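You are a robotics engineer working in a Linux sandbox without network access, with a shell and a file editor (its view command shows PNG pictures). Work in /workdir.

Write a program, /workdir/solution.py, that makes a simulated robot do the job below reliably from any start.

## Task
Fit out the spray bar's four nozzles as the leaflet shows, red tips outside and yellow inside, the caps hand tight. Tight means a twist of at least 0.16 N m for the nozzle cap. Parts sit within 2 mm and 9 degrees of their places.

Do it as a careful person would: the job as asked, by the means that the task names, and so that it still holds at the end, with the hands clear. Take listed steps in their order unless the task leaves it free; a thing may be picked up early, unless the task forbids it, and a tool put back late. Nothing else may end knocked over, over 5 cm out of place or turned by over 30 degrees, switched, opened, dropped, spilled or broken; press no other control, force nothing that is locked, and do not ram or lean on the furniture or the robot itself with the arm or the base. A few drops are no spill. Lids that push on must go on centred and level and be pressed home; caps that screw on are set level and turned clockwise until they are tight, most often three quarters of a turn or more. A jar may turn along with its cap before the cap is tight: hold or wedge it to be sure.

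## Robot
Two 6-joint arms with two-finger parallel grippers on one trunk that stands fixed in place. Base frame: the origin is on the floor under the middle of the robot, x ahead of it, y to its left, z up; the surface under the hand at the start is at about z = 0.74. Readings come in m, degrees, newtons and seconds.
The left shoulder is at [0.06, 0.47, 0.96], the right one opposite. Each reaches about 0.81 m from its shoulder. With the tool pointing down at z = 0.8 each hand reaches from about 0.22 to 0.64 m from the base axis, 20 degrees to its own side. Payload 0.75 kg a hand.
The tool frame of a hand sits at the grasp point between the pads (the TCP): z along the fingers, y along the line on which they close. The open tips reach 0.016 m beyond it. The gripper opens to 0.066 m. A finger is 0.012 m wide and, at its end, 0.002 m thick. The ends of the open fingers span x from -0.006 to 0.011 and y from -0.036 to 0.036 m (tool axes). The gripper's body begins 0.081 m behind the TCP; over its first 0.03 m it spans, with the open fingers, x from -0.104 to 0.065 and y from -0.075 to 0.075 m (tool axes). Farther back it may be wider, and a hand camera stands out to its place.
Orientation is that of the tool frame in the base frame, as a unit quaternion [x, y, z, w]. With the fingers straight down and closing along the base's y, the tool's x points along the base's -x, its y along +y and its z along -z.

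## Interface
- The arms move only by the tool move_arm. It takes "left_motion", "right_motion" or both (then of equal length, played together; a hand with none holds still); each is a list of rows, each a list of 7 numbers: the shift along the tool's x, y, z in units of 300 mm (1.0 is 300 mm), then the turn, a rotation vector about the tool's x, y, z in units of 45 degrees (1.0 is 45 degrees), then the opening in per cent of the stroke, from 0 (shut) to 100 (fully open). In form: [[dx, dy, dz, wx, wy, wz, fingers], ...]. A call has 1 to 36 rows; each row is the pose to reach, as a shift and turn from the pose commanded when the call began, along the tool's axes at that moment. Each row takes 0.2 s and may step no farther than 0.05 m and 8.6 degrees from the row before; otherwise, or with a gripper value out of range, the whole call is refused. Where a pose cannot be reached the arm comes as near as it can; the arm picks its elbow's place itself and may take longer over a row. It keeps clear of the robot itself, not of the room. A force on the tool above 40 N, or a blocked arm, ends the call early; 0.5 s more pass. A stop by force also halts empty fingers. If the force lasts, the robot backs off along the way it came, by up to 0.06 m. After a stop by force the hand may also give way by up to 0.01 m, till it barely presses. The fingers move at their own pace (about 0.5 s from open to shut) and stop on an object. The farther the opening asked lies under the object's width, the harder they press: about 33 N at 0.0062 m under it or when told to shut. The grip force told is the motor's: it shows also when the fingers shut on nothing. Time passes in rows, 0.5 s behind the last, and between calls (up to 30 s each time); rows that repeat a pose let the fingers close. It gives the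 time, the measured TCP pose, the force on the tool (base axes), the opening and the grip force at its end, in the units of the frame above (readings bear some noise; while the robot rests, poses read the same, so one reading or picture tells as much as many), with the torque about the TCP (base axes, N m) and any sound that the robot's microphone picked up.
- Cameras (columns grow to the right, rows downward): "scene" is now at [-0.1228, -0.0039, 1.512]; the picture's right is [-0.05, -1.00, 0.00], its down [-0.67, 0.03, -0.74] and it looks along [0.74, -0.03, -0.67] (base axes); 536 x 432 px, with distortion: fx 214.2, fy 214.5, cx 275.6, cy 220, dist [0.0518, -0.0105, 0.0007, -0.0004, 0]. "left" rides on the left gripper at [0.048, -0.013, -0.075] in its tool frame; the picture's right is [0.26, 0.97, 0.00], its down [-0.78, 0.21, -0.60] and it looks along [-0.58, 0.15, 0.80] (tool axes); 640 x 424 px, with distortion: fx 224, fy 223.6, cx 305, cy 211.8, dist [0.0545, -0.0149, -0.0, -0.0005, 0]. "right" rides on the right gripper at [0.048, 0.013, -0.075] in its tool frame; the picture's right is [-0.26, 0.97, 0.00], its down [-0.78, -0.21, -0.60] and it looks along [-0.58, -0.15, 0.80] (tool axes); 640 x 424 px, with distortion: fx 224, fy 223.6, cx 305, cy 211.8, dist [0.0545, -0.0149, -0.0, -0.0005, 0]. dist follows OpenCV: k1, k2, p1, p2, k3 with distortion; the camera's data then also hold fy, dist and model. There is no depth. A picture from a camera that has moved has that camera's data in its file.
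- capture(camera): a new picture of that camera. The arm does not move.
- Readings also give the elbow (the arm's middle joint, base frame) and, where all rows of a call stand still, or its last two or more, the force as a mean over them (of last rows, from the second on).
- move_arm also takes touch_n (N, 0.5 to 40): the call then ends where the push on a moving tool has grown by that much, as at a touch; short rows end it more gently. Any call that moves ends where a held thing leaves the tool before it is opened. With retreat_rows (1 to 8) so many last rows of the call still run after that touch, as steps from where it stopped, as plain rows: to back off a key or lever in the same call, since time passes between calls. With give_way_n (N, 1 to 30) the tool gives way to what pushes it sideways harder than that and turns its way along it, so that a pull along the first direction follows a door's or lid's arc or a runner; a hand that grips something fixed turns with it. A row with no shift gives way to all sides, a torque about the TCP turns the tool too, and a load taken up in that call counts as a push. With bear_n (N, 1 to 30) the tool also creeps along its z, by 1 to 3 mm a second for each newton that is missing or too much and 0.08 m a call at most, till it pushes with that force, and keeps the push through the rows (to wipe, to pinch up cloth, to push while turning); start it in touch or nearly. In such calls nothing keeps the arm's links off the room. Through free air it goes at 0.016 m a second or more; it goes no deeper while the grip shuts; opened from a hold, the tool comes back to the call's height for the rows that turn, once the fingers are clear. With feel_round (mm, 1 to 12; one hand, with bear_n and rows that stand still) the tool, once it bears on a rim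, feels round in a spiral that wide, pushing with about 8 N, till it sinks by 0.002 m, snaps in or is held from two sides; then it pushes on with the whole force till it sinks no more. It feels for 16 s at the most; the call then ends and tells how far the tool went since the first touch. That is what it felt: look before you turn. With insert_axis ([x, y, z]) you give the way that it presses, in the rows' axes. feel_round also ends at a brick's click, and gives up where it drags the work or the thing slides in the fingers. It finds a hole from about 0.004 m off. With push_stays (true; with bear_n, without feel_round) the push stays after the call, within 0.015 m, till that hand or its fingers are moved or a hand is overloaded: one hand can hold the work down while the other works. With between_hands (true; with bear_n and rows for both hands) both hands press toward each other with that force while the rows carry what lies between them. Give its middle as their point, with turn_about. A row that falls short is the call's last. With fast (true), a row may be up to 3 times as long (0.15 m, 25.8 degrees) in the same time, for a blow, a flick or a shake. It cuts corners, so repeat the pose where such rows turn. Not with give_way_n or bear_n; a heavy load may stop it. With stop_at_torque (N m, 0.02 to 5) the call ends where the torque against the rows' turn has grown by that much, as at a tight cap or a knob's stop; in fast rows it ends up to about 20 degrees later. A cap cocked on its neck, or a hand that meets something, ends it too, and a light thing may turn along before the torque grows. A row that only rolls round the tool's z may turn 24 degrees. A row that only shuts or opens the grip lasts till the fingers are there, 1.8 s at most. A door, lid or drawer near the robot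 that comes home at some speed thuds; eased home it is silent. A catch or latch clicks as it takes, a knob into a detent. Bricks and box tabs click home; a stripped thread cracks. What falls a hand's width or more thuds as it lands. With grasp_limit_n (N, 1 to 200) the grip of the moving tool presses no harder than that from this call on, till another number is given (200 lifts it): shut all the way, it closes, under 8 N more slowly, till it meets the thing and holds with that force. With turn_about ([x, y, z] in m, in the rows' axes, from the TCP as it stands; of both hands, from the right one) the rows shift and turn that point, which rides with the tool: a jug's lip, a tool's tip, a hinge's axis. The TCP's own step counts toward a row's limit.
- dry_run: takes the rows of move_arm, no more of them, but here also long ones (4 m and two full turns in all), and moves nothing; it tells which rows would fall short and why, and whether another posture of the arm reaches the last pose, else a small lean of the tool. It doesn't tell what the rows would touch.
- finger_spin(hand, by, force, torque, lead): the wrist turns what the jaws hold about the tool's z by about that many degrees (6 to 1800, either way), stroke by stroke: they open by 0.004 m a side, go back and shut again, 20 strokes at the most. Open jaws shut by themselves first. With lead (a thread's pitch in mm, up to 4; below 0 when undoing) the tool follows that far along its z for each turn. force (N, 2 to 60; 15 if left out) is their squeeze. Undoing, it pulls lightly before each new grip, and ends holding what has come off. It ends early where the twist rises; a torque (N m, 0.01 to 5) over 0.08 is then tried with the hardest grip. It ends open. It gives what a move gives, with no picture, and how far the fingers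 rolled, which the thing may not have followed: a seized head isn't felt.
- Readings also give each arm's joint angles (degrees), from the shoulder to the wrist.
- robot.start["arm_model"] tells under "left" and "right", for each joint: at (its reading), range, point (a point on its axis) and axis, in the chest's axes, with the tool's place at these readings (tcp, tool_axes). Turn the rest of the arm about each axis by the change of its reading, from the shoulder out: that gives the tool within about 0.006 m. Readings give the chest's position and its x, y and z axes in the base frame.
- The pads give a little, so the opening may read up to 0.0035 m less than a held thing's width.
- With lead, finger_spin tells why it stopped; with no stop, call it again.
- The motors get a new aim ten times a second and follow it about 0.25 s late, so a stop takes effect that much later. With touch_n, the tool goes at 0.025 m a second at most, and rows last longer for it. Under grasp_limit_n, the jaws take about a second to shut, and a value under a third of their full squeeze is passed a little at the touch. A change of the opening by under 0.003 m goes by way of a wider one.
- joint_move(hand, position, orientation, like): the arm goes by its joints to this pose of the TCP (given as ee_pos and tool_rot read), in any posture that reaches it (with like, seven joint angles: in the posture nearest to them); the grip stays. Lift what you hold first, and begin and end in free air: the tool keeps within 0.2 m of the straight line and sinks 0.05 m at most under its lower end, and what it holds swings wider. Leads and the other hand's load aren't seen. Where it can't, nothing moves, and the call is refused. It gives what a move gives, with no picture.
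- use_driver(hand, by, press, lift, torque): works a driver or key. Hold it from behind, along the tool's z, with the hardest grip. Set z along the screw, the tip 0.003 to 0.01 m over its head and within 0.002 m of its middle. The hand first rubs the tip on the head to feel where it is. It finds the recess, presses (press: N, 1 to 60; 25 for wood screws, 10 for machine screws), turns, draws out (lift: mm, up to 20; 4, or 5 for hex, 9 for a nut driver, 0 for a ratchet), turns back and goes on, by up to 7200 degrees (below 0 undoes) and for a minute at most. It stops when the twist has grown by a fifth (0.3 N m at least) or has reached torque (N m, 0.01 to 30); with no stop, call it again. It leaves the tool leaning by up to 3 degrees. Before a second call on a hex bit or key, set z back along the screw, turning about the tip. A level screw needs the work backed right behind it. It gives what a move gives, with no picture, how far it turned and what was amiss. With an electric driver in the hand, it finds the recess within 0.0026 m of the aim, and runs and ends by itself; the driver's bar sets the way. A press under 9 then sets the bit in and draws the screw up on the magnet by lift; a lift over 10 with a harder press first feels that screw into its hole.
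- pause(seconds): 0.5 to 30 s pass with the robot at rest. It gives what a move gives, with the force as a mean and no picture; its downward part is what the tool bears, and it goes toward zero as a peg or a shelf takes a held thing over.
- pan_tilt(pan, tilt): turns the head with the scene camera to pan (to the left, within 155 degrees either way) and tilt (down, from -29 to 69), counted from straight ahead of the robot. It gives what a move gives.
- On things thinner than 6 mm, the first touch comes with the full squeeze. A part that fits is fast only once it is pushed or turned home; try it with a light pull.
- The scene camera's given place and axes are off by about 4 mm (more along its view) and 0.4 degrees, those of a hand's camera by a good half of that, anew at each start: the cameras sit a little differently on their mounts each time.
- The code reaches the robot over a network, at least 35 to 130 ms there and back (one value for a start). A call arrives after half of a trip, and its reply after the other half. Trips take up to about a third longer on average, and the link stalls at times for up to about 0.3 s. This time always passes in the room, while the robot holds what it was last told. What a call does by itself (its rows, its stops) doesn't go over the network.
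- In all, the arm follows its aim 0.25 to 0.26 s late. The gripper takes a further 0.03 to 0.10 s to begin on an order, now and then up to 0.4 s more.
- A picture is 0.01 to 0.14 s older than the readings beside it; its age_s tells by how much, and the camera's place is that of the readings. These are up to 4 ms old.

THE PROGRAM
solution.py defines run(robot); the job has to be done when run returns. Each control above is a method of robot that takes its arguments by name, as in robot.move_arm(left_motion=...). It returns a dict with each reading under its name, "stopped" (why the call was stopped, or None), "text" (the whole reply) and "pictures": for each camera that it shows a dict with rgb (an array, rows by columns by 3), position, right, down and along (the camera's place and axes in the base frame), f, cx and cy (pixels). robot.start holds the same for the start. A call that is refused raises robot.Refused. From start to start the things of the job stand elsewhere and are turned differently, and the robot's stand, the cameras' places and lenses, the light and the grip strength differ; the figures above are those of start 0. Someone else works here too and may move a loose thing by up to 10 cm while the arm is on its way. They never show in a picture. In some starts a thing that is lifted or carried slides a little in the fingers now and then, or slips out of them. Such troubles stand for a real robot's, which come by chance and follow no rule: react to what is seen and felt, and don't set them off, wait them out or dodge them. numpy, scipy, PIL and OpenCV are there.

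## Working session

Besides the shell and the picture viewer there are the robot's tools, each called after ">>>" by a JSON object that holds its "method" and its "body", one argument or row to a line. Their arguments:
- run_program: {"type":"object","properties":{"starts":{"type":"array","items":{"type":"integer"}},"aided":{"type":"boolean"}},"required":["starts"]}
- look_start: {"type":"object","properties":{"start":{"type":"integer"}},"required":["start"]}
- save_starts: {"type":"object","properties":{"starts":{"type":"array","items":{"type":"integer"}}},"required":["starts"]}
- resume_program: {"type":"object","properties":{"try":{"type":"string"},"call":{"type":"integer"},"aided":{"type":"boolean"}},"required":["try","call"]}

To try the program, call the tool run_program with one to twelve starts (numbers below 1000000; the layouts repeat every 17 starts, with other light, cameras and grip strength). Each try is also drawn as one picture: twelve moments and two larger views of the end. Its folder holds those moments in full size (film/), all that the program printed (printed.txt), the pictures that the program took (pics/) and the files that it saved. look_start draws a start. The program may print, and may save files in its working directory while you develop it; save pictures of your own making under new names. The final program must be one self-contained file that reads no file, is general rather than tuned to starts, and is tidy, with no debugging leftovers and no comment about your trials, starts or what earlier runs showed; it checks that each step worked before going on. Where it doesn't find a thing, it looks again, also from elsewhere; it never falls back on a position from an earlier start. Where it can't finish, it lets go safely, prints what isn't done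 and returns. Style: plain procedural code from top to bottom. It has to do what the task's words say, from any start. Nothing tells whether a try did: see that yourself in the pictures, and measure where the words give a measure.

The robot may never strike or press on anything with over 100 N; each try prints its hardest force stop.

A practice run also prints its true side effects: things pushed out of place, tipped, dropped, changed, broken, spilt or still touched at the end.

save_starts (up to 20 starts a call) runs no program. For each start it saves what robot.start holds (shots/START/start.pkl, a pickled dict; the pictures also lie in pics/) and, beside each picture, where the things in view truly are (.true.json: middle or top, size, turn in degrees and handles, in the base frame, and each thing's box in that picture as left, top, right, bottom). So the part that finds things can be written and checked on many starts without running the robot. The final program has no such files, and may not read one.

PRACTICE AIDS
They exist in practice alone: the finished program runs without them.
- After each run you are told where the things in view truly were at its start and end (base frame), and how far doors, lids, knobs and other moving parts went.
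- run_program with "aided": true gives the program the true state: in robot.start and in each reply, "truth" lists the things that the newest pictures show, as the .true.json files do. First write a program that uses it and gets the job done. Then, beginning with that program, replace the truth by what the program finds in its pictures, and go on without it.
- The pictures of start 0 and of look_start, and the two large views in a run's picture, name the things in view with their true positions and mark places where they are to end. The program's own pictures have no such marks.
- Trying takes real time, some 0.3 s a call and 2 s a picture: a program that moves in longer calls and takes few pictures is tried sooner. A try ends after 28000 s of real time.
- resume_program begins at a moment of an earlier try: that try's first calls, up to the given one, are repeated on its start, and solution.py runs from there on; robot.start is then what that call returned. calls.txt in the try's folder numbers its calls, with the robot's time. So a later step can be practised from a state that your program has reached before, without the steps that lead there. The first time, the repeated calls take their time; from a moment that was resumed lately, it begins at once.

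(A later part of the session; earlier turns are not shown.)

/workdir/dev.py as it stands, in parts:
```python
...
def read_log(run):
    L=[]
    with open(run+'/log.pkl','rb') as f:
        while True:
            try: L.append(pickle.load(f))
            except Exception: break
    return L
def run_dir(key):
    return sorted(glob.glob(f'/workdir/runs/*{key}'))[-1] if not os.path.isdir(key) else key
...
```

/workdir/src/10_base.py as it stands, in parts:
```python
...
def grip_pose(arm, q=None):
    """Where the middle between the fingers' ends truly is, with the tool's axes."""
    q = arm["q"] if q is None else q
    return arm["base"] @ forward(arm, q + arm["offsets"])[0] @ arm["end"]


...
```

```bash
cd /workdir && cat src/25_models.py && cat src/80_handling.py
```

```text
# ---------------------------------------------------------------- the things, as measured
# The board's frame has its origin in the middle of its top, and the bar's on the board under its
# tee. A part's frame is in its middle, with z the way that is up when it is fitted.

BOARD_HALF, BOARD_THICK = np.array([150.0, 320.0]), 14.0
BAR_ON_BOARD = pose((74.4, 0, 0))
NECKS = [pose((0, y, 55)) for y in (135, 45, -45, -135)]
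BORE = 8.0
HOLDERS = [pose((-15.3, 75 + 58 * k, 0)) for k in range(4)]

BOARD = shape(
    *[box(-150, 150, -320, 320, low, low + 4.9, None, 2.0) for low in (-5, -BOARD_THICK)],
    box(-150, 150, -320, 320, -0.1, 0, "green", 10.0),
    box(48.5, 60.5, -161.5, 161.5, 0, 9.3, "dark"),
    *[box(48.5, 101.5, low, low + 11.5, 0, 9.3, "dark") for low in (-161.5, 150)],
    *[box(90, 101.5, low, low + 20, 0, 9.3, "dark") for low in (-150, 130)],
    *[ring(3, 10, "bright", pose((x, y, 0))) for x in (54.5, 95.5) for y in (-155.5, 155.5)],
    *[ring(5.5, 10.5, "dark", holder) for holder in HOLDERS],
    *[cylinder(8.2, 0, 10.5, None, holder) for holder in HOLDERS],
    *[box(59.5, 89.5, neck[1, 3] - 15, neck[1, 3] + 15, 0, 63, None) for neck in NECKS],
    box(67, 83, -135, 135, 10, 26, None), box(65, 120, -10, 10, 8, 28, None))

NECK_PIECES = cylinder(10.5, -16, 0, "dark"), cylinder(12, -25, -17, None), ring(BORE, 0, "dark")
NECK = shape(*NECK_PIECES)
NOZZLE_BODY = shape(*NECK_PIECES, box(-14, 14, -14, 14, -46, -25, "dark", 1.5))
NECK_WALL = box(BORE, 10.5, -4.4, 4.4, -30, 0, None)  # an eighth of it

BAR = shape(
    *[box(-14, 14, neck[1, 3] - 14, neck[1, 3] + 14, 9, 30, "dark") for neck in NECKS],
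    *[cylinder(10.5, -16, 0, "dark", neck) for neck in NECKS],
    *[cylinder(12, -25, -17, None, neck) for neck in NECKS],
    box(-10.3, 10.3, -10.3, 10.3, 8.7, 28.3, "brass"), box(5, 45, -10, 10, 8, 28, None),
    cylinder(8, -135, 135, None, pose((0, 0, 18), turn(X, 90))))

PARTS = {
    "strainer": shape(cylinder(7.5, 10, 12, "bright"), ring(3.3, 12, "dark"),
                      cylinder(4.7, -9.5, 10, "grey"), cylinder(5.1, -12, -9.5, "bright"),
                      cylinder(5.1, -1.3, 0.3, "bright")),
    "core": shape(prism(circle(7.5, 6), -4, 4, "brass")),
    **{colour: shape(cylinder(7.5, -7.5, -2.5, colour), cylinder(5.7, -2.5, 4.7, colour),
                     cylinder(4.2, 4.7, 7.5, colour), ring(0.75, 7.5, "dark", count=8))
       for colour in ("red", "yellow", "blue")},
    "cap": shape(cylinder(15, -9, 9, "grey"), ring(5.8, 9, "dark"),
                 ring(11.3, 9, "dark", pose(axes=turn(X, 180)))),
}
TIPS = ["red", "yellow", "yellow", "red"]
RADII = {kind: 15.0 if kind == "cap" else 7.5 for kind in PARTS}

# Corners of a finger: y counts outward from its pad, and z back from its end.
FINGER_END = np.array([(5.24, 0, 0), (-5.24, 0, 0)])
FINGER_HULL = np.array([(4.6, 0, 0), (-4.6, 0, 0), (-36, 9.4, -71), (15, 8, -75), (5.5, 36, -37),
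                        (20, 50, -60), (-36, 70, -75), (20, 70, -75)])

# Corners of the convex pieces of a hand, from the middle between the fingers' ends.
FINGER = np.array([(5.3, 0, 0), (-5.3, 0, 0), (5.3, 2.5, 0), (-5.3, 2, 0), (9.2, 14.4, -25),
                   (-36, 0, -80), (-36, 30, -80), (18, 0, -80), (18, 40, -80)])
HAND_BODY = [np.array([(x, y, z) for x in xs for y in (-half, half) for z in (front, -135)], float)
             for xs, half, front in (((-40, 25), 76, -92), ((20, 63), 36, -90), ((-108, -30), 26, -116))]


def on_finger(points, width, side):
    return (np.asarray(points) + Y * width / 2) * (1, side, 1)


def finger_edges(width):
    lines = []
    for side in (-1, 1):
        front, back, inner, outer = on_finger([*FINGER_END, (-15.85, 2.89, -30), (9.2, 14.4, -25)],
                                              width, side)
        lines += [line(front, back, Z, "dark"), line(back, inner, -side * Y, "dark"),
                  line(front, outer, Z, "dark")]
    return shape(*lines)


# ---------------------------------------------------------------- handling

SEATS = {"strainer": -25.0, "core": -9.0, "red": 2.5, "yellow": 2.5, "cap": -1.0}  # over the neck's top
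SQUEEZE = {"strainer": 10, "core": 20, "red": 15, "yellow": 15, "cap": 20}
LEEWAY = {"strainer": 2.2, "core": 1.1, "red": 1.5, "yellow": 1.5, "cap": 2.2}  # of a grasp


def refit_part(world, view, part):
    """Bring a loose part's pose up to date from a close picture."""
    kind, place = part["kind"], part["place"]
    guesses, spread = [place], [2, 2, 0.3, 0.02, 0.02, 0.05]
    base = place[2, 3] - depth_below(kind, place[:3, :3])
    floor = TABLE_TOP + BOARD_THICK * (base > TABLE_TOP + BOARD_THICK / 2)
    if is_level(part) and abs(base - floor) < 5:
        guesses = resting_poses(kind, np.r_[place[:2, 3], floor], [180 * (tilt_of(place) > 90)])
        spread = [3, 3, 0, 0, 0, 0.2]
    part["place"], score = best_fit([view], PARTS[kind], guesses, spread, (9, 5, 3, 2),
                                    board_screen(world))
    note("  refit", view["n"], score, part["place"][:3, 3] - place[:3, 3])  #dev
    if score < LEAST_SCORE:
        raise RuntimeError(f"a {kind} is not where it was")


def in_hand(arm, view):
    """The pose of the held part in the fingers, from a picture and its last known pose there."""
    kind, held = arm["load"]
    views = [{**view, "camera": arm["camera"]}]
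    spread, reaches = [1.5, 0.3, 1.5, 0.03, 0.1, 0.1], (7, 4, 3, 2)
    guesses = [held @ pose(axes=turn(Z, yaw)) for yaw in (0, 20, 40)]
    found, score = best_fit(views, PARTS[kind], guesses, spread, reaches)
    if score < 0.6:
        guesses = [pose(held[:3, 3] + (x, 0, z), turn(Y, tilt) @ held[:3, :3])
                   for x in (-5, 0, 5) for z in (-4, 4) for tilt in (-50, -25, 0, 25, 50)]
        other = best_fit(views, PARTS[kind], guesses, spread, reaches)
        found, score = other if other[1] > score + 0.12 else (found, score)
    note("  in hand", view["n"], score, (found - held)[:3, 3], "turn", np.degrees(np.cross(held[:3, 2], found[:3, 2]))[1], true((grip_pose(arm) @ held)[:3, 3]))  #dev
    line_of_sight = unit(found[:3, 3] - arm["camera"][:3, 3])
    doubtful = np.clip((found - held)[:3, 3] @ line_of_sight, -1.5, 1.5)
    return shifted(found, -doubtful * line_of_sight)


def come_again(world, arm, grip):
    """Rise, and come down to just over this pose."""
    drive(world, arm, [solve_joints(arm, shifted(grip, height * Z))
                       for height in (3, 9, 15, 18, 18.5, 15, 11, 8, 6)])


def pick(world, arm, part, grasp):
    """Take a part and lift it."""
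    kind, leeway = part["kind"], LEEWAY[part["kind"]]
    arm["tried"].append(grasp_on(part, grasp))
    make_way(world, arm)
    travel(world, arm, shifted(grasp_on(part, grasp), 26 * Z), open_width(kind) + 6)
    view = sight(world, arm)
    refit_part(world, view, part)
    glide(world, arm, shifted(view["to_arm"] @ grasp_on(part, grasp), 8 * Z), open_width(kind), 4)
    for _ in range(5):
        view = sight(world, arm)
        refit_part(world, view, part)
        grip = view["to_arm"] @ grasp_on(part, grasp)
        was = true(part["place"][:3, 3])  #dev
        error = settle(world, arm, grip[:3, 3], tolerance=1.3)
        note("  pick", arm["hand"], kind, np.round(grasp), "err", error, world["settles"], was)  #dev
        if length(error[:2]) < leeway + 0.7 and abs(error[2]) < leeway:
            break
        come_again(world, arm, grip)
        leeway += 0.1
    else:
        raise RuntimeError(f"the fingers did not get down to a {kind}")
    set_fingers(world, arm, 0, grasp_limit_n=SQUEEZE[kind] if is_level(part) else 12)
    note("  closed", arm["width"])  #dev
    if not 6 < arm["width"] < 2 * RADII[kind] + 2.5:
        raise RuntimeError(f"the fingers missed a {kind}")
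    held = inverse(grip_pose(arm)) @ view["to_arm"] @ part["place"]
    world["parts"] = [other for other in world["parts"] if other is not part]
    arm["tried"].pop()
    squaring = rotation(np.cross(held[:3, 2], unit(held[:3, 2] * (1, 0, 1))))
    arm["load"] = kind, pose(held[:3, 3] * (1, 0, 1), squaring @ held[:3, :3])
    glide(world, arm, shifted(grip, 26 * Z), pace=7)


def set_down(world, arm, wanted, taker=None, leans=()):
    """Put the held part on a free spot of the board."""
    kind, held = arm["load"]
    grip, part = plan_release(world, arm, kind, held, wanted, taker, leans)
    travel(world, arm, shifted(grip, 12 * Z))
    view = sight(world, arm)
    place = grip @ in_hand(arm, view)
    gap = place[2, 3] - depth_below(kind, place[:3, :3]) - ground(world, place[:3, 3])
    grip = view["to_arm"] @ shifted(grip, np.clip(-gap, 0, 4) * Z)
    error = settle(world, arm, grip[:3, 3], tolerance=3)
    part["place"][:2, 3] = place[:2, 3] - error[:2]
    set_fingers(world, arm, open_width(kind))
    arm["load"] = None
    world["parts"].append(part)
    note("  set down", part["place"][:3, 3], "tilt", tilt_of(place), "gap", gap, error)  #dev
    glide(world, arm, shifted(grip, 26 * Z), pace=5)


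def neck_in(world, view, index):
    """The middle of a neck's top, as this picture shows it."""
    world["bar"], match = fit_pose([view], BAR, world["bar"], [0.5, 0.5, 0, 0, 0, 0.002], (4, 3, 2))
    note("  neck", view["n"], view["fit"][0], "bar", on_board(world, world["bar"][:3, 3])[:2], len(match["offset"]), share_seen(match))  #dev
    if len(match["offset"]) > 70 and share_seen(match) < 0.06:
        raise RuntimeError("the bar is not where it was")
    neck = world["bar"] @ NECKS[index]
    return fit_pose([view], NOZZLE_BODY, neck, [0.3, 0.3, 0, 0, 0, 0], (3, 2))[0][:3, 3]


def hide_load(arm, view, held):
    kind = arm["load"][0]
    pixels = project(view["lens"], apply(inverse(arm["camera"]) @ held, PARTS[kind]["rows"][:, 0]))
    hull = cv2.convexHull(np.rint(pixels).astype(np.int32))
    cv2.fillConvexPoly(view["free"], hull, 0)
    cv2.polylines(view["free"], [hull], True, 0, 7)


def hover(world, arm, index):
    """Hold the part just over a neck; gives the point to aim at and the part's foot in the fingers.

    A cap is held a little short, since the hand yields forward when it is pressed down.
    """
    kind, held = arm["load"]
    lean = np.degrees(np.arctan2(held[0, 2], -held[2, 2])) + SLANT[kind]
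    room, heading = neck_heading(world, arm, index, lean)
    if room < 1 or lean < 5:
        return None, None
    axes, foot = hand_axes(heading, lean), apply(held, -half_height(kind) * Z)
    travel(world, arm, pose(neck_top(world, index) + 20 * Z - axes @ foot, axes))
    for height in (9, 3.5):
        view = sight(world, arm)
        held = in_hand(arm, view)
        if angle_between(held[:3, 2], arm["load"][1][:3, 2]) > 12:
            arm["load"] = kind, held
            return None, None
        hide_load(arm, view, held)
        top = apply(view["to_arm"], neck_in(world, view, index))
        top -= 0.9 * (kind == "cap") * turn(Z, heading) @ X
        foot = apply(held, -half_height(kind) * Z)
        error = settle(world, arm, top + height * Z, foot, height / 3.5)
        note("   top", top, "foot", foot, "err", error, world["settles"])  #dev
    arm["load"] = kind, held
    return top, foot


def lower_in(world, arm, kind, top, foot):
    """Lower the held part, circling lightly if it meets the rim; tells whether it went in.

    A slanted part dips its front edge into the bore first, and then slides ahead till it drops.
    """
    ahead = unit(grip_pose(arm)[:3, 2] * (1, 1, 0))
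    axes = np.array([ahead, np.cross(Z, ahead), Z])
    depth = half_height(kind) - SEATS[kind]
    if kind in ("strainer", "core"):
        depth = lowest_corner(grip_pose(arm)) - apply(grip_pose(arm), foot)[2]
    slide = -0.11 * SLANT[kind]
    for radius, slack in ((0, 1.8), (1.0, 2.3), (1.8, 2.8)):
        if radius:
            way = [(*offset, -depth - 2) for offset in [*circle(radius, 8)] * 2 + [(0, 0)] * 2]
        else:
            way = np.linspace((-slide, 0, 1.5), (slide, 0, -depth - 1), 7 + int(depth / 2))
        nudge(world, arm, foot, top - apply(grip_pose(arm), foot) + way @ axes)
        left = apply(grip_pose(arm), foot)[2] - top[2] + depth
        note("  down", kind, radius, axes @ (apply(grip_pose(arm), foot) - top), "left", left, look(world, arm)["n"], true(top))  #dev
        if left > depth + 3:
            raise RuntimeError("something is in the way on a neck")
        if left < slack + (kind == "strainer"):
            return True
    return False


def insert(world, arm, index):
    """Bring the held part into or onto a neck, and let go of it once it has gone in."""
    kind = arm["load"][0]
    for _ in range(3):
        top, foot = hover(world, arm, index)
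        if top is None:
            break
        above = shifted(grip_pose(arm), 8 * Z)
        if lower_in(world, arm, kind, top, foot):
            set_fingers(world, arm, arm["width"] + 5)
            arm["load"] = None
            note("  open", look(world, arm)["n"], true(top))  #dev
            glide(world, arm, above, 45, pace=5)
            return True
        glide(world, arm, above, pace=4)
    return False


def nearest_arm(world, point):
    return min(world["arms"].values(), key=lambda arm: length(point - arm["points"][1]))


def press_level(world, part, index):
    """Free a core that is wedged in a neck: press its high side down with the shut fingers."""
    arm, corner = nearest_arm(world, neck_top(world, index)), FINGER_END[1]
    lean = next((lean for lean in (28, 32, 36) if neck_heading(world, arm, index, lean)[0] > 4), 40)
    axes = hand_axes(neck_heading(world, arm, index, lean)[1], lean)
    travel(world, arm, pose(neck_top(world, index) + 26 * Z - axes @ corner, axes), 40)
    view = sight(world, arm)
    spot = apply(view["to_arm"], neck_in(world, view, index))
    spot -= 3.5 * unit(part["place"][:3, 2] * (1, 1, 0))
    set_fingers(world, arm, 0, grasp_limit_n=10)
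    settle(world, arm, spot + 11 * Z, corner)
    nudge(world, arm, corner, spot - apply(grip_pose(arm), corner) + np.outer(range(9, -6, -1), Z))
    note("  press", apply(grip_pose(arm), corner) - spot, LOG[-1]["reply"][arm["hand"] + "_wrist_force"], azimuth(part["place"][:3, 2]), look(world, arm)["n"], true(spot))  #dev
    lift_off(world, arm)


def shows_brass(view, neck):
    """Whether the inside of a neck has a core's colour, and not a strainer's."""
    points = np.c_[np.vstack([circle(2, 6), circle(4.5, 12)]), np.full(18, -5)]
    colours = np.log(15.0 + sample(view["smooth"], pixels_of(view, apply(neck, points))[None]))
    return np.median(colours @ (0.5, 0.5, -1)) > 0.4


def judge_seat(views, neck, kind):
    """The part of this kind that the pictures show on a neck, seated or not, if there is one."""
    walls = [(NECK_WALL, neck @ pose(axes=turn(Z, side))) for side in range(0, 360, 45)]
    guesses = [neck @ pose((SEATS[kind] - 2.5 * (kind == "cap")) * Z, turn(Z, yaw))
               for yaw in range(0, 60, 10)]
    right = best_fit(views, PARTS[kind], guesses, [0.5, 0.5, 1.5, 0, 0, 0.2], (5, 4, 3, 2), walls)
    if kind == "core":
        guesses = resting_poses(kind, neck[:3, 3] - 4 * Z, (0, 30))
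    else:
        guesses = [shifted(guess, slip * guess[:3, 2] * (1, 1, 0)) for slip in (0, 4)
                   for depth in (0, (half_height(kind) - SEATS[kind]) / 2)
                   for guess in resting_poses(kind, neck[:3, 3] - depth * Z, (0, 30, 70))]
    wrong = best_fit(views, PARTS[kind], guesses, [2, 2, 2, 0.2, 0.2, 0.2], (7, 4, 3, 2), walls)
    note("  on neck", views[0]["n"], kind, right[1], (right[0] - neck)[:3, 3] - SEATS[kind] * Z, "other", wrong[1], (wrong[0] - neck)[:3, 3] - SEATS[kind] * Z, tilt_of(wrong[0]), true(neck[:3, 3]))  #dev
    alike = tilt_of(wrong[0]) < 7 and length((wrong[0] - right[0])[:3, 3]) < 2.5
    seated = alike or wrong[1] < right[1] + (0.12 if right[1] > 0.58 and kind != "cap" else 0.04)
    if kind == "core":
        seated &= (right[0] - neck)[2, 3] < SEATS[kind] + 2.8
        seated &= any(shows_brass(view, neck) for view in views)
    part = make_part(kind, *(right if seated else wrong))
    part.update(seated=seated, floor=neck[2, 3], sunk=neck[2, 3] + SEATS[kind] - part["place"][2, 3])
    least = 0.56 if not seated else 0.35 if kind in ("core", "cap") else 0.5
    return part if part["score"] > least and (seated or part["sunk"] < 0) else None


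def views_of_neck(world, index):
    """Pictures of a neck from above and aslant."""
    arm, views = nearest_arm(world, neck_top(world, index)), []
    heading = neck_heading(world, arm, index, 32)[1]
    make_way(world, arm)
    for back in (0, 70):
        point = neck_top(world, index) - back * turn(Z, heading) @ X
        travel(world, arm, raised(pose(point, hand_axes(heading, 32))), 50)
        views.append({**sight(world, arm), "play": 1.2})
    return views


def bar_tilt(world, views):
    """The way along x in which the bar is tipped and jammed in its frame, or 0 if it is upright."""
    scores = dict.fromkeys((0, -1, 1), 0.0)
    for way, (neck, tip) in product(scores, zip(NECKS, TIPS)):
        neck = world["bar"] @ pose(14 * way * X, turn(Y, 7 * way)) @ pose(-14 * way * X) @ neck
        for model, height in ((NECK, 0), (PARTS[tip], SEATS[tip]), (PARTS["cap"], -4.5)):
            match = fit_pose(views, model, neck @ pose(height * Z), [0.5] * 3 + [0] * 3, (3, 2))[1]
            scores[way] += share_seen(match) ** 2 * len(match["offset"]) * (0.75 if way else 1)
    note("  tilt", views[0]["n"], np.array(list(scores.values())), [(t["tilt"], t["centre"][2]) for e in LOG[-3:] if e["kind"] == "look" for t in e["reply"].get("truth", []) if "bar pipe" in t["name"]])  #dev
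    return max(scores, key=scores.get)
```

```bash
cd /workdir && cat t53.py t54.py; cat dev.py; cat src/05_dev.py; awk '/STEP 4 /{p=1} /STEP 5 /{p=0} p' runs/040_start228/notes.txt | cut -c1-200
```

```text
from dev import *
import re
from multiprocessing import Pool
def tipped(t): return pose(14*np.sign(t)*X)@pose(axes=turn(Y,t))@pose(-14*np.sign(t)*X)
TOP=shape(cylinder(10.5,-16,0,"dark"),cylinder(12,-25,-17,None),ring(BORE,0,"dark"))
def feats(w,V):
    F=np.zeros((3,4,5,2))
    for a,t in enumerate((0,-7,7)):
        for b,n in enumerate(NECKS):
            for c,(m,z) in enumerate(((NECK,0),(TOP,0),(PARTS['cap'],-4.5),(PARTS['red' if b in (0,3) else 'yellow'],2.5),(PARTS['core'],-9))):
                mt=fit_pose(V,m,w['bar']@tipped(t)@n@pose(z*Z),[.5,.5,1.0*(c==2),0,0,.2*(c==4)],(3,2))[1]; F[a,b,c]=share_seen(mt),len(mt['offset'])
    return F
def go(job):
    key,pk,ns=job; run=run_dir(key); R=[]
    if ns:
        w=pickle.load(open(f'{run}/{pk}.pkl','rb'))
        for v in load_views(run,w,list(ns)):
            if len(match_edges(v,BAR,w['bar'],3)['offset'])>100: R.append((key,-1,v['n'],[-7 if '228' in key else 7],feats(w,[v])))
        return R
    L={e['n']:e for e in read_log(run) if e['kind']=='look'}; step=0; todo=[]
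    for l in open(run+'/notes.txt'):
        if l.startswith('STEP'): step=int(l.split()[1])
        m=re.match(r'  (?:on neck|tilt) (\d+)',l)
        if m and (step,int(m[1])) not in todo: todo.append((step,int(m[1])))
    for step,n in todo:
        w=pickle.load(open(f'{run}/s{max(step,1)}.pkl','rb')); V=load_views(run,w,[n,n+1])
        T=[int(t['tilt']*np.sign(t['centre'][2]<.783 and 1 or -1)) for k in (n,n+1) for t in L[k]['reply']['truth'] if 'bar pipe' in t['name']]
        R.append((key,step,n,T,feats(w,V)))
    return R
if __name__=='__main__':
    jobs=[(k,None,None) for k in sys.argv[2:]]
    if sys.argv[1]=='a': jobs+=[('038_start247','s14',[174,175,176,177,212]),('038_start228','s4',[71,72,73,74]),('038_start257','s14',[187,188,189,190,191]),('034_start69','s14',range(193,205)),('034_start73','s14',range(178,188)),('034_start76','s13',range(154,162))]
    pickle.dump(sum(Pool(2).map(go,jobs,1),[]),open('ds/tf_%s.pkl'%sys.argv[1],'wb'))
import pickle,glob,numpy as np
np.set_printoptions(precision=2,suppress=True,linewidth=170)
R=sum([pickle.load(open(f,'rb')) for f in glob.glob('/workdir/ds/tf_*.pkl')],[]); print(len(R))
for name,cols in (('neck+cap',[0,2]),('top+cap',[1,2]),('top+cap+tip',[1,2,3]),('neck+cap+tip',[0,2,3])):
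  for mode in ('sum','sq'):
    f=(lambda F:(F[:,:,cols,0]**(1+(mode=='sq'))*F[:,:,cols,1]).sum((1,2))/F[:,:,cols,1].sum((1,2)))
    neg=[(f(r[4])[1:].max()/f(r[4])[0],r[0][-3:],r[1]) for r in R if not r[3] or abs(r[3][0])<4]
    pos=[f(r[4])[1 if r[3][0]<0 else 2]/f(r[4])[0] for r in R if r[3] and abs(r[3][0])>=4 and r[1]>=0]
    one=[f(r[4])[1 if r[3][0]<0 else 2]/f(r[4])[0] for r in R if r[1]<0]
    print(name,mode,'neg',['%.2f %s/%d'%n for n in sorted(neg)[-4:]],'pos',np.sort(pos)[:14],'single',np.sort(one)[:10])
import os
os.environ['OMP_NUM_THREADS']='1'; os.environ['OPENBLAS_NUM_THREADS']='1'
import glob,pickle,sys,time,json
for _f in sorted(glob.glob('/workdir/src/*.py')): exec(compile(open(_f).read(),_f,'exec'))
np.set_printoptions(precision=2,suppress=True,linewidth=170)
def draw(view,matches,scale=2,crop=None,gain=1.3):
    im=np.clip(view['rgb'][:,:,::-1]*gain,0,255).astype(np.uint8); x0=y0=0
    if crop is not None:
        x0,y0,w,h=[int(v) for v in crop]; im=cv2.getRectSubPix(im,(w,h),(x0+(w-1)/2,y0+(h-1)/2))
    im=cv2.resize(im,None,fx=scale,fy=scale,interpolation=cv2.INTER_CUBIC)
    for m in matches:
        if not len(m['points']): continue
        for p,a in zip(pixels_of(view,m['points']),agreement(m)):
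            cv2.circle(im,(int((p[0]-x0+.5)*scale),int((p[1]-y0+.5)*scale)),1,(0,255,0) if a>0.4 else (255,0,255),-1)
    return im
def tile(ims,cols,out='v/a.png'):
    h=max(i.shape[0] for i in ims); w=max(i.shape[1] for i in ims); M=np.zeros(((len(ims)+cols-1)//cols*h,cols*w,3),np.uint8)
    for k,i in enumerate(ims): M[k//cols*h:k//cols*h+i.shape[0],k%cols*w:k%cols*w+i.shape[1]]=i
    cv2.imwrite('/workdir/'+out,M)
def lens_of(p): return np.r_[p['f'],p['fy'],p['cx'],p['cy'],p['dist']]
def read_log(run):
    L=[]
    with open(run+'/log.pkl','rb') as f:
        while True:
            try: L.append(pickle.load(f))
            except Exception: break
    return L
def run_dir(key):
    return sorted(glob.glob(f'/workdir/runs/*{key}'))[-1] if not os.path.isdir(key) else key
def load_views(run,world=None,only=None):
    L=[e for e in read_log(run) if e['kind']=='look']
    files=sorted([f for f in glob.glob(run+'/pics/*.png') if not f.endswith('scene.png') and not os.path.basename(f).startswith('000_')],key=lambda f:int(os.path.basename(f).split('_')[0]))[-len(L):]
    V=[]
    for e,f in zip(L,files):
        if only is not None and e['n'] not in only: continue
        v=dict(e['view']); v['file']=f; v['rgb']=cv2.imread(f)[:,:,::-1].copy(); v['smooth']=cv2.GaussianBlur(v['rgb'],(0,0),.7); v['free']=np.zeros((424,640),np.uint8)
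        if world is not None:
            a=world['arms'][v['hand']]; v['camera']=true_camera(a,v['q']); mask_fingers(a,v); place_camera(world,v)
        V.append(v)
    return V
def truths(s):
    th={}
    for d in glob.glob('/workdir/shots/*'):
        if int(d.split('/')[-1])%17!=s%17: continue
        for c in ['scene','left','right']:
            for t in json.load(open(f'{d}/pics/000_{c}.true.json'))['things']: th[(t['name'],tuple(np.round(t['centre'],2)))]=t
    return list(th.values())
def closeup(v,c,half=25,step=.3,matches=()):
    e=v['camera'][:3,3]; d=unit(c-e); a=unit(np.cross(d,Z+.01*X)); b=np.cross(d,a)
    g=np.mgrid[-half:half:step,-half:half:step]; G=c+g[0][...,None]*b+g[1][...,None]*a
    im=cv2.remap(cv2.imread(v['file']),pixels_of(v,G).astype(np.float32),None,cv2.INTER_CUBIC)
    for m in matches:
        for p,ok in zip(m['points'],agreement(m)):
            p=e+(p-e)*((c-e)@d)/((p-e)@d)-c
            cv2.circle(im,(int((p@a+half)/step),int((p@b+half)/step)),1,(0,255,0) if ok>.4 else (255,0,255),-1)
    return im

def sub(f,*pairs):
    s=open(f).read()
    for a,b in pairs:
        assert s.count(a)==1,(f,a,s.count(a)); s=s.replace(a,b)
    open(f,'w').write(s)
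def survey_of(key,which):
    """world and views of the which-th survey of a run (groups of looks between scene captures)"""
    run=run_dir(key); pics=sorted([os.path.basename(f) for f in glob.glob(run+'/pics/*.png') if not os.path.basename(f).startswith('000_')],key=lambda f:int(f.split('_')[0]))
    n=0; starts=[]
    for p in pics:
        if p.endswith('scene.png'): starts.append(n)
        else: n+=1
    L=[e for e in read_log(run) if e['kind']=='look']; a=starts[which]; b=a; hands=[]
    while b<len(L) and L[b]['width']>60 and not (hands and hands[-1]=='right' and (L[b]['hand']=='left' or L[b]['call']-L[b-1]['call']>3 and len(hands)>24)): hands.append(L[b]['hand']); b+=1
    w=pickle.load(open(run+'/t0.pkl','rb')); T={}
    for e in L[a:b]:
        for t in e['reply'].get('truth',[]):
            if 'centre' in t and any(k in t['name'] for k in ('nozzle','swirl','spray tip')): T[(t['name'],tuple(np.round(t['centre'],3)))]=t
    return w,load_views(run,w,only=range(a+1,b+1)),list(T.values())
import os, pickle, time  #dev
LOG = []  #dev
def note(*words):  #dev
    with np.printoptions(precision=2, suppress=True, linewidth=200):  #dev
        print(*[round(float(w), 2) if isinstance(w, (float, np.floating)) else w for w in words], flush=True, **({"file": open("notes.txt", "a")} if "/runs/" in os.getcwd() else {}))  #dev
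def trace(world, arm, kind, reply, view=None, **more):  #dev
    world["calls"] = world.get("calls", 0) + 1  #dev
    world["time"] = reply.get("time", world.get("time"))  #dev
    entry = dict(kind=kind, call=world["calls"], hand=arm["hand"], reply={k: v for k, v in reply.items() if k != "pictures"}, **{k: np.copy(arm[k]) for k in ("q", "aim", "way", "width")}, **more)  #dev
    if view is not None:  #dev
        world["shots"] = view["n"] = entry["n"] = world.get("shots", 0) + 1  #dev
        entry["view"] = {k: v for k, v in view.items() if k not in ("smooth", "free")}  #dev
    LOG.append(entry)  #dev
    with open("log.pkl", "ab") as f: pickle.dump(entry, f)  #dev
def keep(world, name):  #dev
    pickle.dump({k: v for k, v in world.items() if k != "robot"}, open(name + ".pkl", "wb"))  #dev
def true(near, radius=14):  #dev
    found = [t for t in LOG[-1]["reply"].get("truth", []) if "spray bar" not in t["name"] and length(np.array(t.get("centre", [9, 9])[:2]) * 1000 - near[:2]) < radius]  #dev
    return "T:" + ";".join("%s %d,%d,%d t%d y%d" % (t["name"].replace("nozzle ", "").replace("swirl ", "")[:3], *np.rint(np.array(t["centre"]) * 1000), t["tilt"], t["yaw"]) for t in found)  #dev
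STEP 4 core 0 call 185 time 345.0
  direct 12.0
  refit 63 0.89 [-0.18 -0.15  0.07]
  refit 64 0.87 [-0.    0.03 -0.  ]
  pick left core [270  32   0] err [ 0.08 -0.69  0.13] 2 T:cor 544,326,758 t0 y-88
  closed 13.6
  in hand 65 0.73 [ 0.18 -0.03  0.01] turn 0.71 T:str 580,145,784 t0 y-2;cor 577,142,832 t8 y-55
  neck 65 [ 0.14  0.02  0.36 -0.02 -0.02 -0.04] bar [75.07 -0.63] 94 0.41
   top [570.01 146.45 808.65] foot [-7.64 -0.02  4.15] err [1.73 0.08 0.68] 1
  in hand 66 0.76 [ 0.33 -0.   -0.35] turn -0.01 T:str 580,145,784 t0 y-2;cor 578,144,822 t9 y-55
  neck 66 [ 0.06 -0.02  0.2  -0.03 -0.01  0.  ] bar [75.18 -0.22] 86 0.41
   top [570.25 147.01 808.8 ] foot [-7.72  0.08  4.1 ] err [-0.15  0.42 -0.19] 2
  down core 0 [ 0.3   0.85 -4.18] left 0.56 67 T:cor 581,145,809 t9 y-55
  open 68 T:str 580,144,784 t0 y-4;cor 579,145,800 t0 y-61
  tilt 69 [35.18 51.92 10.75] [(7, 0.785), (7, 0.785)]
  neck 71 [-0.86 -0.58  0.18 -0.    0.02 -0.04] bar [74.36  0.03] 59 0.42
   right -1 [ 6.68  1.27 -2.73] 21.3 [-10.3, 5.9, 3.3] 72 T:
   right -1 [ 5.73  0.85 -2.53] 21.3 [8.0, -4.1, -0.8] 73 T:
  tilt 74 [69.7  13.68 18.89] [(0, 0.781), (0, 0.781)]
  on neck 74 core 0.66 [0.4  0.01 0.94] other 0.6 [ 1.21  0.19 10.4 ] 16.43 T:cor 580,145,800 t0 y-59
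  neck 76 [-0.13 -0.02 -0.56  0.03  0.02 -0.03] bar [74.77 -0.1 ] 125 0.51
  press [ 0.23  0.35 -3.41] [-5.5, 3.0, 3.3] 103.35 77 T:
  tilt 78 [69.8  13.46 19.85] [(0, 0.781), (0, 0.781)]
  on neck 78 core 0.66 [0.12 0.04 0.72] other 0.63 [ 0.64  0.18 10.41] 19.57 T:cor 580,145,800 t0 y-59
```

```bash
cd /workdir && cat src/40_motion.py && cat > t55.py <<'E'
from dev import *
run=run_dir(sys.argv[1]); a,b=map(int,sys.argv[2:4]); L=read_log(run); w=pickle.load(open(run+'/'+sys.argv[4]+'.pkl','rb'))
i=[k for k,e in enumerate(L) if e.get('n')==a][0]; j=[k for k,e in enumerate(L) if e.get('n')==b][0]
for e in L[i:j+1]:
    h=e['hand']; A=w['arms'][h]; g=grip_pose(A,e['q']); ga=grip_pose(A,e['aim'])
    print(e['kind'],e.get('n',''),h,g[:3,3],(ga-g)[:3,3],round(float(e['width']),1),e['reply'].get(h+'_wrist_force'),[ (t['tilt'],t['centre']) for t in e['reply'].get('truth',[]) if 'bar pipe' in t['name']], [l for l in e['reply'].get('text','').split('\n') if 'sound' in l])
E
python3 t55.py 040_start228 66 70 s4
```

```text
# ---------------------------------------------------------------- motion

CLEAR_HEIGHT = TABLE_TOP + 112
BOARD_TO_LEAFLET = 165.0


def take_readings(world, reply):
    for hand, arm in world["arms"].items():
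        rough = np.radians(reply[hand + "_joint angles"])[JOINTS]
        arm["q"] = refine_joints(arm, tool_pose(reply, hand), rough)
        arm["width"] = 1000 * reply[hand + "_grip_width"]
        arm["twist"] = reply[hand + "_ft_torque"][2]


def between(start, end, shift_step, turn_step):
    """Evenly spaced poses that lead from one pose to another."""
    shift, swing = end[:3, 3] - start[:3, 3], rotation_vector(end[:3, :3] @ start[:3, :3].T)
    count = int(np.ceil(max(1, length(shift) / shift_step, length(swing) / turn_step)))
    return [pose(start[:3, 3] + part * shift, rotation(part * swing) @ start[:3, :3])
            for part in np.arange(1, count + 1) / count]


def send(world, arm, aims, opening, **options):
    """Command these tool poses, one after the other; tells whether the twist stopped the arm."""
    arm["opening"] = arm["opening"] if opening is None else float(opening)
    aims = [aim for ends in zip([arm["aim"], *aims], aims) for aim in between(*ends, 48, 0.145)]
    for first in range(0, len(aims), 36):
        batch = aims[first:first + 36]
        rows = [[*(step[:3, 3] / 300).round(8).tolist(),
                 *(np.degrees(rotation_vector(step[:3, :3])) / 45).round(8).tolist(),
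                 100 * arm["opening"] / STROKE] for step in inverse(arm["aim"]) @ np.array(batch)]
        reply = world["robot"].move_arm(**{arm["hand"] + "_motion": rows}, **options)
        take_readings(world, reply)
        arm["aim"] = batch[-1]
        trace(world, arm, "move", reply, options=options)  #dev
        hindrance = reply["stopped"] or next((key for key in reply if "out of reach" in key), None)
        if hindrance:
            note("HINDRANCE", hindrance, reply.get(hindrance))  #dev
            for each in world["arms"].values():
                each["way"], each["aim_known"] = np.zeros(6), False
                each["aim"] = forward(each, each["q"] + lag(each, each["q"]))[0]
            if "torque grew" in hindrance:
                return True
            raise RuntimeError(f"the robot reports: {hindrance}")
    return False


def set_fingers(world, arm, opening, **options):
    send(world, arm, [arm["aim"]], opening, **options)


def lag(arm, q):
    """A joint's aim less its angle, by friction and sag; it depends on the way it last turned."""
    reach = length((apply(forward(arm, q)[0], -WRIST_TO_TOOL * Z) - arm["points"][1])[:2])
    friction = np.array([0.12, 0.0018 * reach, 0.43, 0.17, 0.17, 0.17])
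    return np.radians(arm["way"] * friction - [0, 0.33 + friction[1] + arm["sag"], 0.45, 0, 0.05, 0])


def drive(world, arm, path, opening=None, sinking=False, **options):
    """Take the arm through these joint angles, each aim leading by the joint's lag."""
    if any(q is None for q in path):
        raise RuntimeError(f"a pose is out of the {arm['hand']} arm's reach")
    aims = []
    for previous, q in zip([arm["q"], *path], path):
        arm["way"] = np.clip(0.7 * arm["way"] + 1500 * (q - previous), -1, 1)
        arm["way"][1] = 1 if sinking else arm["way"][1]
        aims.append(forward(arm, q + lag(arm, q))[0])
    return send(world, arm, aims, opening, **options)


def steering(arm, point):
    """Turns of the shoulder and the wrist that shift a point of the hand by 1 mm along each axis."""
    tool, jacobian = forward(arm, arm["q"] + arm["offsets"])
    lever = apply(tool @ arm["end"], point) - tool[:3, 3]
    rows = np.vstack([jacobian[:3] + np.cross(jacobian[3:].T, lever).T, jacobian[5]])
    turns = np.zeros((6, 3))
    turns[[1, 3, 4, 5]] = np.linalg.inv(rows[:, [1, 3, 4, 5]])[:, :3]
    return turns.T


def nudge(world, arm, point, shifts):
    """Take a point of the hand through small shifts. The shoulder, which sticks, never rises."""
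    turns = steering(arm, point)
    steps = np.asarray(shifts) @ turns
    steps -= np.outer(np.minimum(steps[:, 1], 0) / turns[2, 1], turns[2])
    drive(world, arm, list(arm["q"] + steps), sinking=steps[-1, 1] > 0.0003)


def straight_path(arm, start, end, pace):
    """Joint angles along the straight way between two poses of the fingers' ends."""
    path = [solve_joints(arm, grip) for grip in between(start, end, pace, 0.08)]
    return [q for q in path if q is not None] or [arm["q"]]


def glide(world, arm, grip, opening=None, pace=15.0):
    drive(world, arm, straight_path(arm, grip_pose(arm), grip, pace), opening)


def lift_off(world, arm):
    glide(world, arm, shifted(grip_pose(arm), 22 * Z), pace=4.5)


def kept_clear(world, arm, q):
    """The posture q, with the hand moved over the bar and the deck, and in front of the leaflet."""
    wall = np.inf if world["board"] is None else world["board"][0, 3] + BOARD_TO_LEAFLET
    for _ in range(2):
        corners = apply(grip_pose(arm, q), np.vstack([np.zeros(3), *HAND_BODY]))
        floor = np.where(corners[:, 0] < DECK_FRONT + 25, DECK_TOP + 25, CLEAR_HEIGHT)
        shift = min(0, wall - corners[:, 0].max()) * X + max(0, (floor - corners[:, 2]).max()) * Z
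        rows = forward(arm, q)[1][:3, :3]
        q = q + np.r_[np.linalg.solve(rows.T @ rows + 900 * np.eye(3), rows.T @ shift), 0, 0, 0]
    return q


def raised(grip):
    return shifted(grip, max(0.0, CLEAR_HEIGHT - grip[2, 3]) * Z)


def reset_aim(world, arm):
    """Rise into free air, and give the arm an aim that is known exactly."""
    if grip_pose(arm)[2, 3] < CLEAR_HEIGHT:
        glide(world, arm, shifted(raised(grip_pose(arm)), 10 * Z))
    aim = forward(arm, arm["q"] + lag(arm, arm["q"]))[0]
    reply = world["robot"].joint_move(
        hand=arm["hand"], position=(aim[:3, 3] / 1000).tolist(),
        orientation=Rotation.from_matrix(aim[:3, :3]).as_quat().tolist(),
        like=np.degrees(np.insert(arm["q"], 2, 0.0)).tolist())
    arm["aim"], arm["aim_known"] = aim, True
    before = grip_pose(arm)  #dev
    take_readings(world, reply)
    trace(world, arm, "joint", reply); note("reset", arm["hand"], (grip_pose(arm) - before)[:3, 3])  #dev


def travel(world, arm, grip, opening=None):
    """Go up, over everything on the board, and straight down to this pose."""
    if solve_joints(arm, grip) is None:
        raise RuntimeError(f"a pose is out of the {arm['hand']} arm's reach")
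    if not arm["aim_known"]:
        reset_aim(world, arm)
    here, arm["sag"] = grip_pose(arm), 0.0
    rise = straight_path(arm, here, raised(here), 20)
    descent = straight_path(arm, grip, raised(grip), 20)[::-1]
    change = descent[0] - rise[-1]
    ways = [kept_clear(world, arm, rise[-1] + part * change) for part in np.linspace(0, 1, 13)]
    steps = [inverse(forward(arm, a)[0]) @ forward(arm, b)[0] for a, b in zip(ways, ways[1:])]
    rows = np.cumsum([0] + [max(length(step[:3, 3]) / 28, length(rotation_vector(step[:3, :3])) / 0.09)
                            for step in steps])
    marks = np.linspace(0, rows[-1], int(rows[-1]) + 2)[1:-1]
    over = np.transpose([np.interp(marks, rows, joint) for joint in np.transpose(ways)])
    drive(world, arm, [*rise, *over, *descent, solve_joints(arm, grip)], opening)


def settle(world, arm, goal, point=np.zeros(3), tolerance=1.0):
    """Bring a point of the hand down to the goal in small steps; gives the error that is left."""
    for tries_left in range(5, -1, -1):
        error = goal - apply(grip_pose(arm), point)
        if arm["way"][1] > 0.95:
            lead = refine_joints(arm, arm["aim"], arm["q"]) - arm["q"] - lag(arm, arm["q"])
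            arm["sag"] = np.clip(arm["sag"] - np.degrees(lead[1]), -0.4, 0.5)
        if not tries_left or (length(error[:2]) < tolerance and error[2] > -1):
            world["settles"] = 5 - tries_left  #dev
            return error
        overshoot = np.clip(0.7 - 0.15 * error[2], 0.7, 2.3)
        count = 1 + int(length(error) / 3)
        nudge(world, arm, point, np.outer(np.arange(1, count + 1) / count, error + overshoot * Z))


def park(world, arm):
    """Go to the arm's own side, out of the other arm's way."""
    place = pose((330, 480 * SIDE[arm["hand"]], 960), hand_axes(180, 0))
    if length((grip_pose(arm) - place)[:3, 3]) > 40:
        travel(world, arm, place)


def make_way(world, arm):
    for other in world["arms"].values():
        if other is not arm:
            park(world, other)

Traceback (most recent call last):
  File "/workdir/t55.py", line 5, in <module>
    h=e['hand']; A=w['arms'][h]; g=grip_pose(A,e['q']); ga=grip_pose(A,e['aim'])
                                                           ~~~~~~~~~^^^^^^^^^^^^
  File "/workdir/src/10_base.py", line 146, in grip_pose
    return arm["base"] @ forward(arm, q + arm["offsets"])[0] @ arm["end"]
                                      ~~^~~~~~~~~~~~~~~~
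ValueError: operands could not be broadcast together with shapes (4,4) (6,) 
```

```bash
cd /workdir && cat t45.py; python3 t45.py 040_start228:66,67,68,69
```

```text
from dev import *
ims=[]
for a in sys.argv[1:]:
    run,ns=a.split(':'); V=load_views(run_dir(run),None,[int(n) for n in ns.split(',')])
    ims+=[v['rgb'][:,:,::-1] for v in V]
tile(ims,2)
```

```bash
cd /workdir && sed -i "s/ga=grip_pose(A,e\['aim'\])/ga=grip_pose(A,refine_joints(A,e['aim'],e['q']))/" t55.py && python3 t55.py 040_start228 66 70 s4
```

```text
look 66 left [571.14 141.73 823.75] [ 4.3  -0.97  7.03] 13.6 None [(0, [0.595, 0.01, 0.781])] []
move  left [574.05 142.22 821.65] [ 2.69 -1.29  5.66] 13.6 [0.5, -0.8, 1.0] [(0, [0.595, 0.01, 0.781])] []
move  left [573.33 141.94 819.29] [ 1.55 -1.2   5.17] 13.6 [-1.7, 0.7, 1.4] [(0, [0.595, 0.01, 0.781])] []
move  left [574.07 142.55 811.38] [ 2.83 -3.04  4.64] 13.4 [-3.3, 2.4, 4.0] [(0, [0.595, 0.01, 0.781])] []
look 67 left [574.07 142.55 811.38] [ 2.83 -3.04  4.64] 13.4 None [(0, [0.595, 0.01, 0.781])] []
move  left [575.83 143.   811.3 ] [ 1.07 -3.49  4.73] 18.3 [-1.3, 1.2, 3.3] [(0, [0.595, 0.01, 0.781])] []
look 68 left [575.83 143.   811.3 ] [ 1.07 -3.49  4.73] 18.3 None [(0, [0.595, 0.01, 0.781])] []
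move  left [573.19 141.14 826.35] [ 7.26 -4.1  29.51] 45.4 [1.7, -1.6, -3.6] [(7, [0.592, 0.01, 0.785])] []
move  left [569.04 147.73 848.26] [ 5.89 -2.17 24.79] 50.4 [7.1, -3.3, -1.7] [(7, [0.592, 0.01, 0.785])] []
look 69 left [569.04 147.73 848.26] [ 5.89 -2.17 24.79] 50.4 None [(7, [0.592, 0.01, 0.785])] []
move  left [543.37 210.98 850.  ] [ 4.61 -0.33 19.58] 50.4 [7.0, -1.9, -2.8] [(7, [0.592, 0.01, 0.785])] []
look 70 left [543.37 210.98 850.  ] [ 4.61 -0.33 19.58] 50.4 None [(7, [0.592, 0.01, 0.785])] []
```

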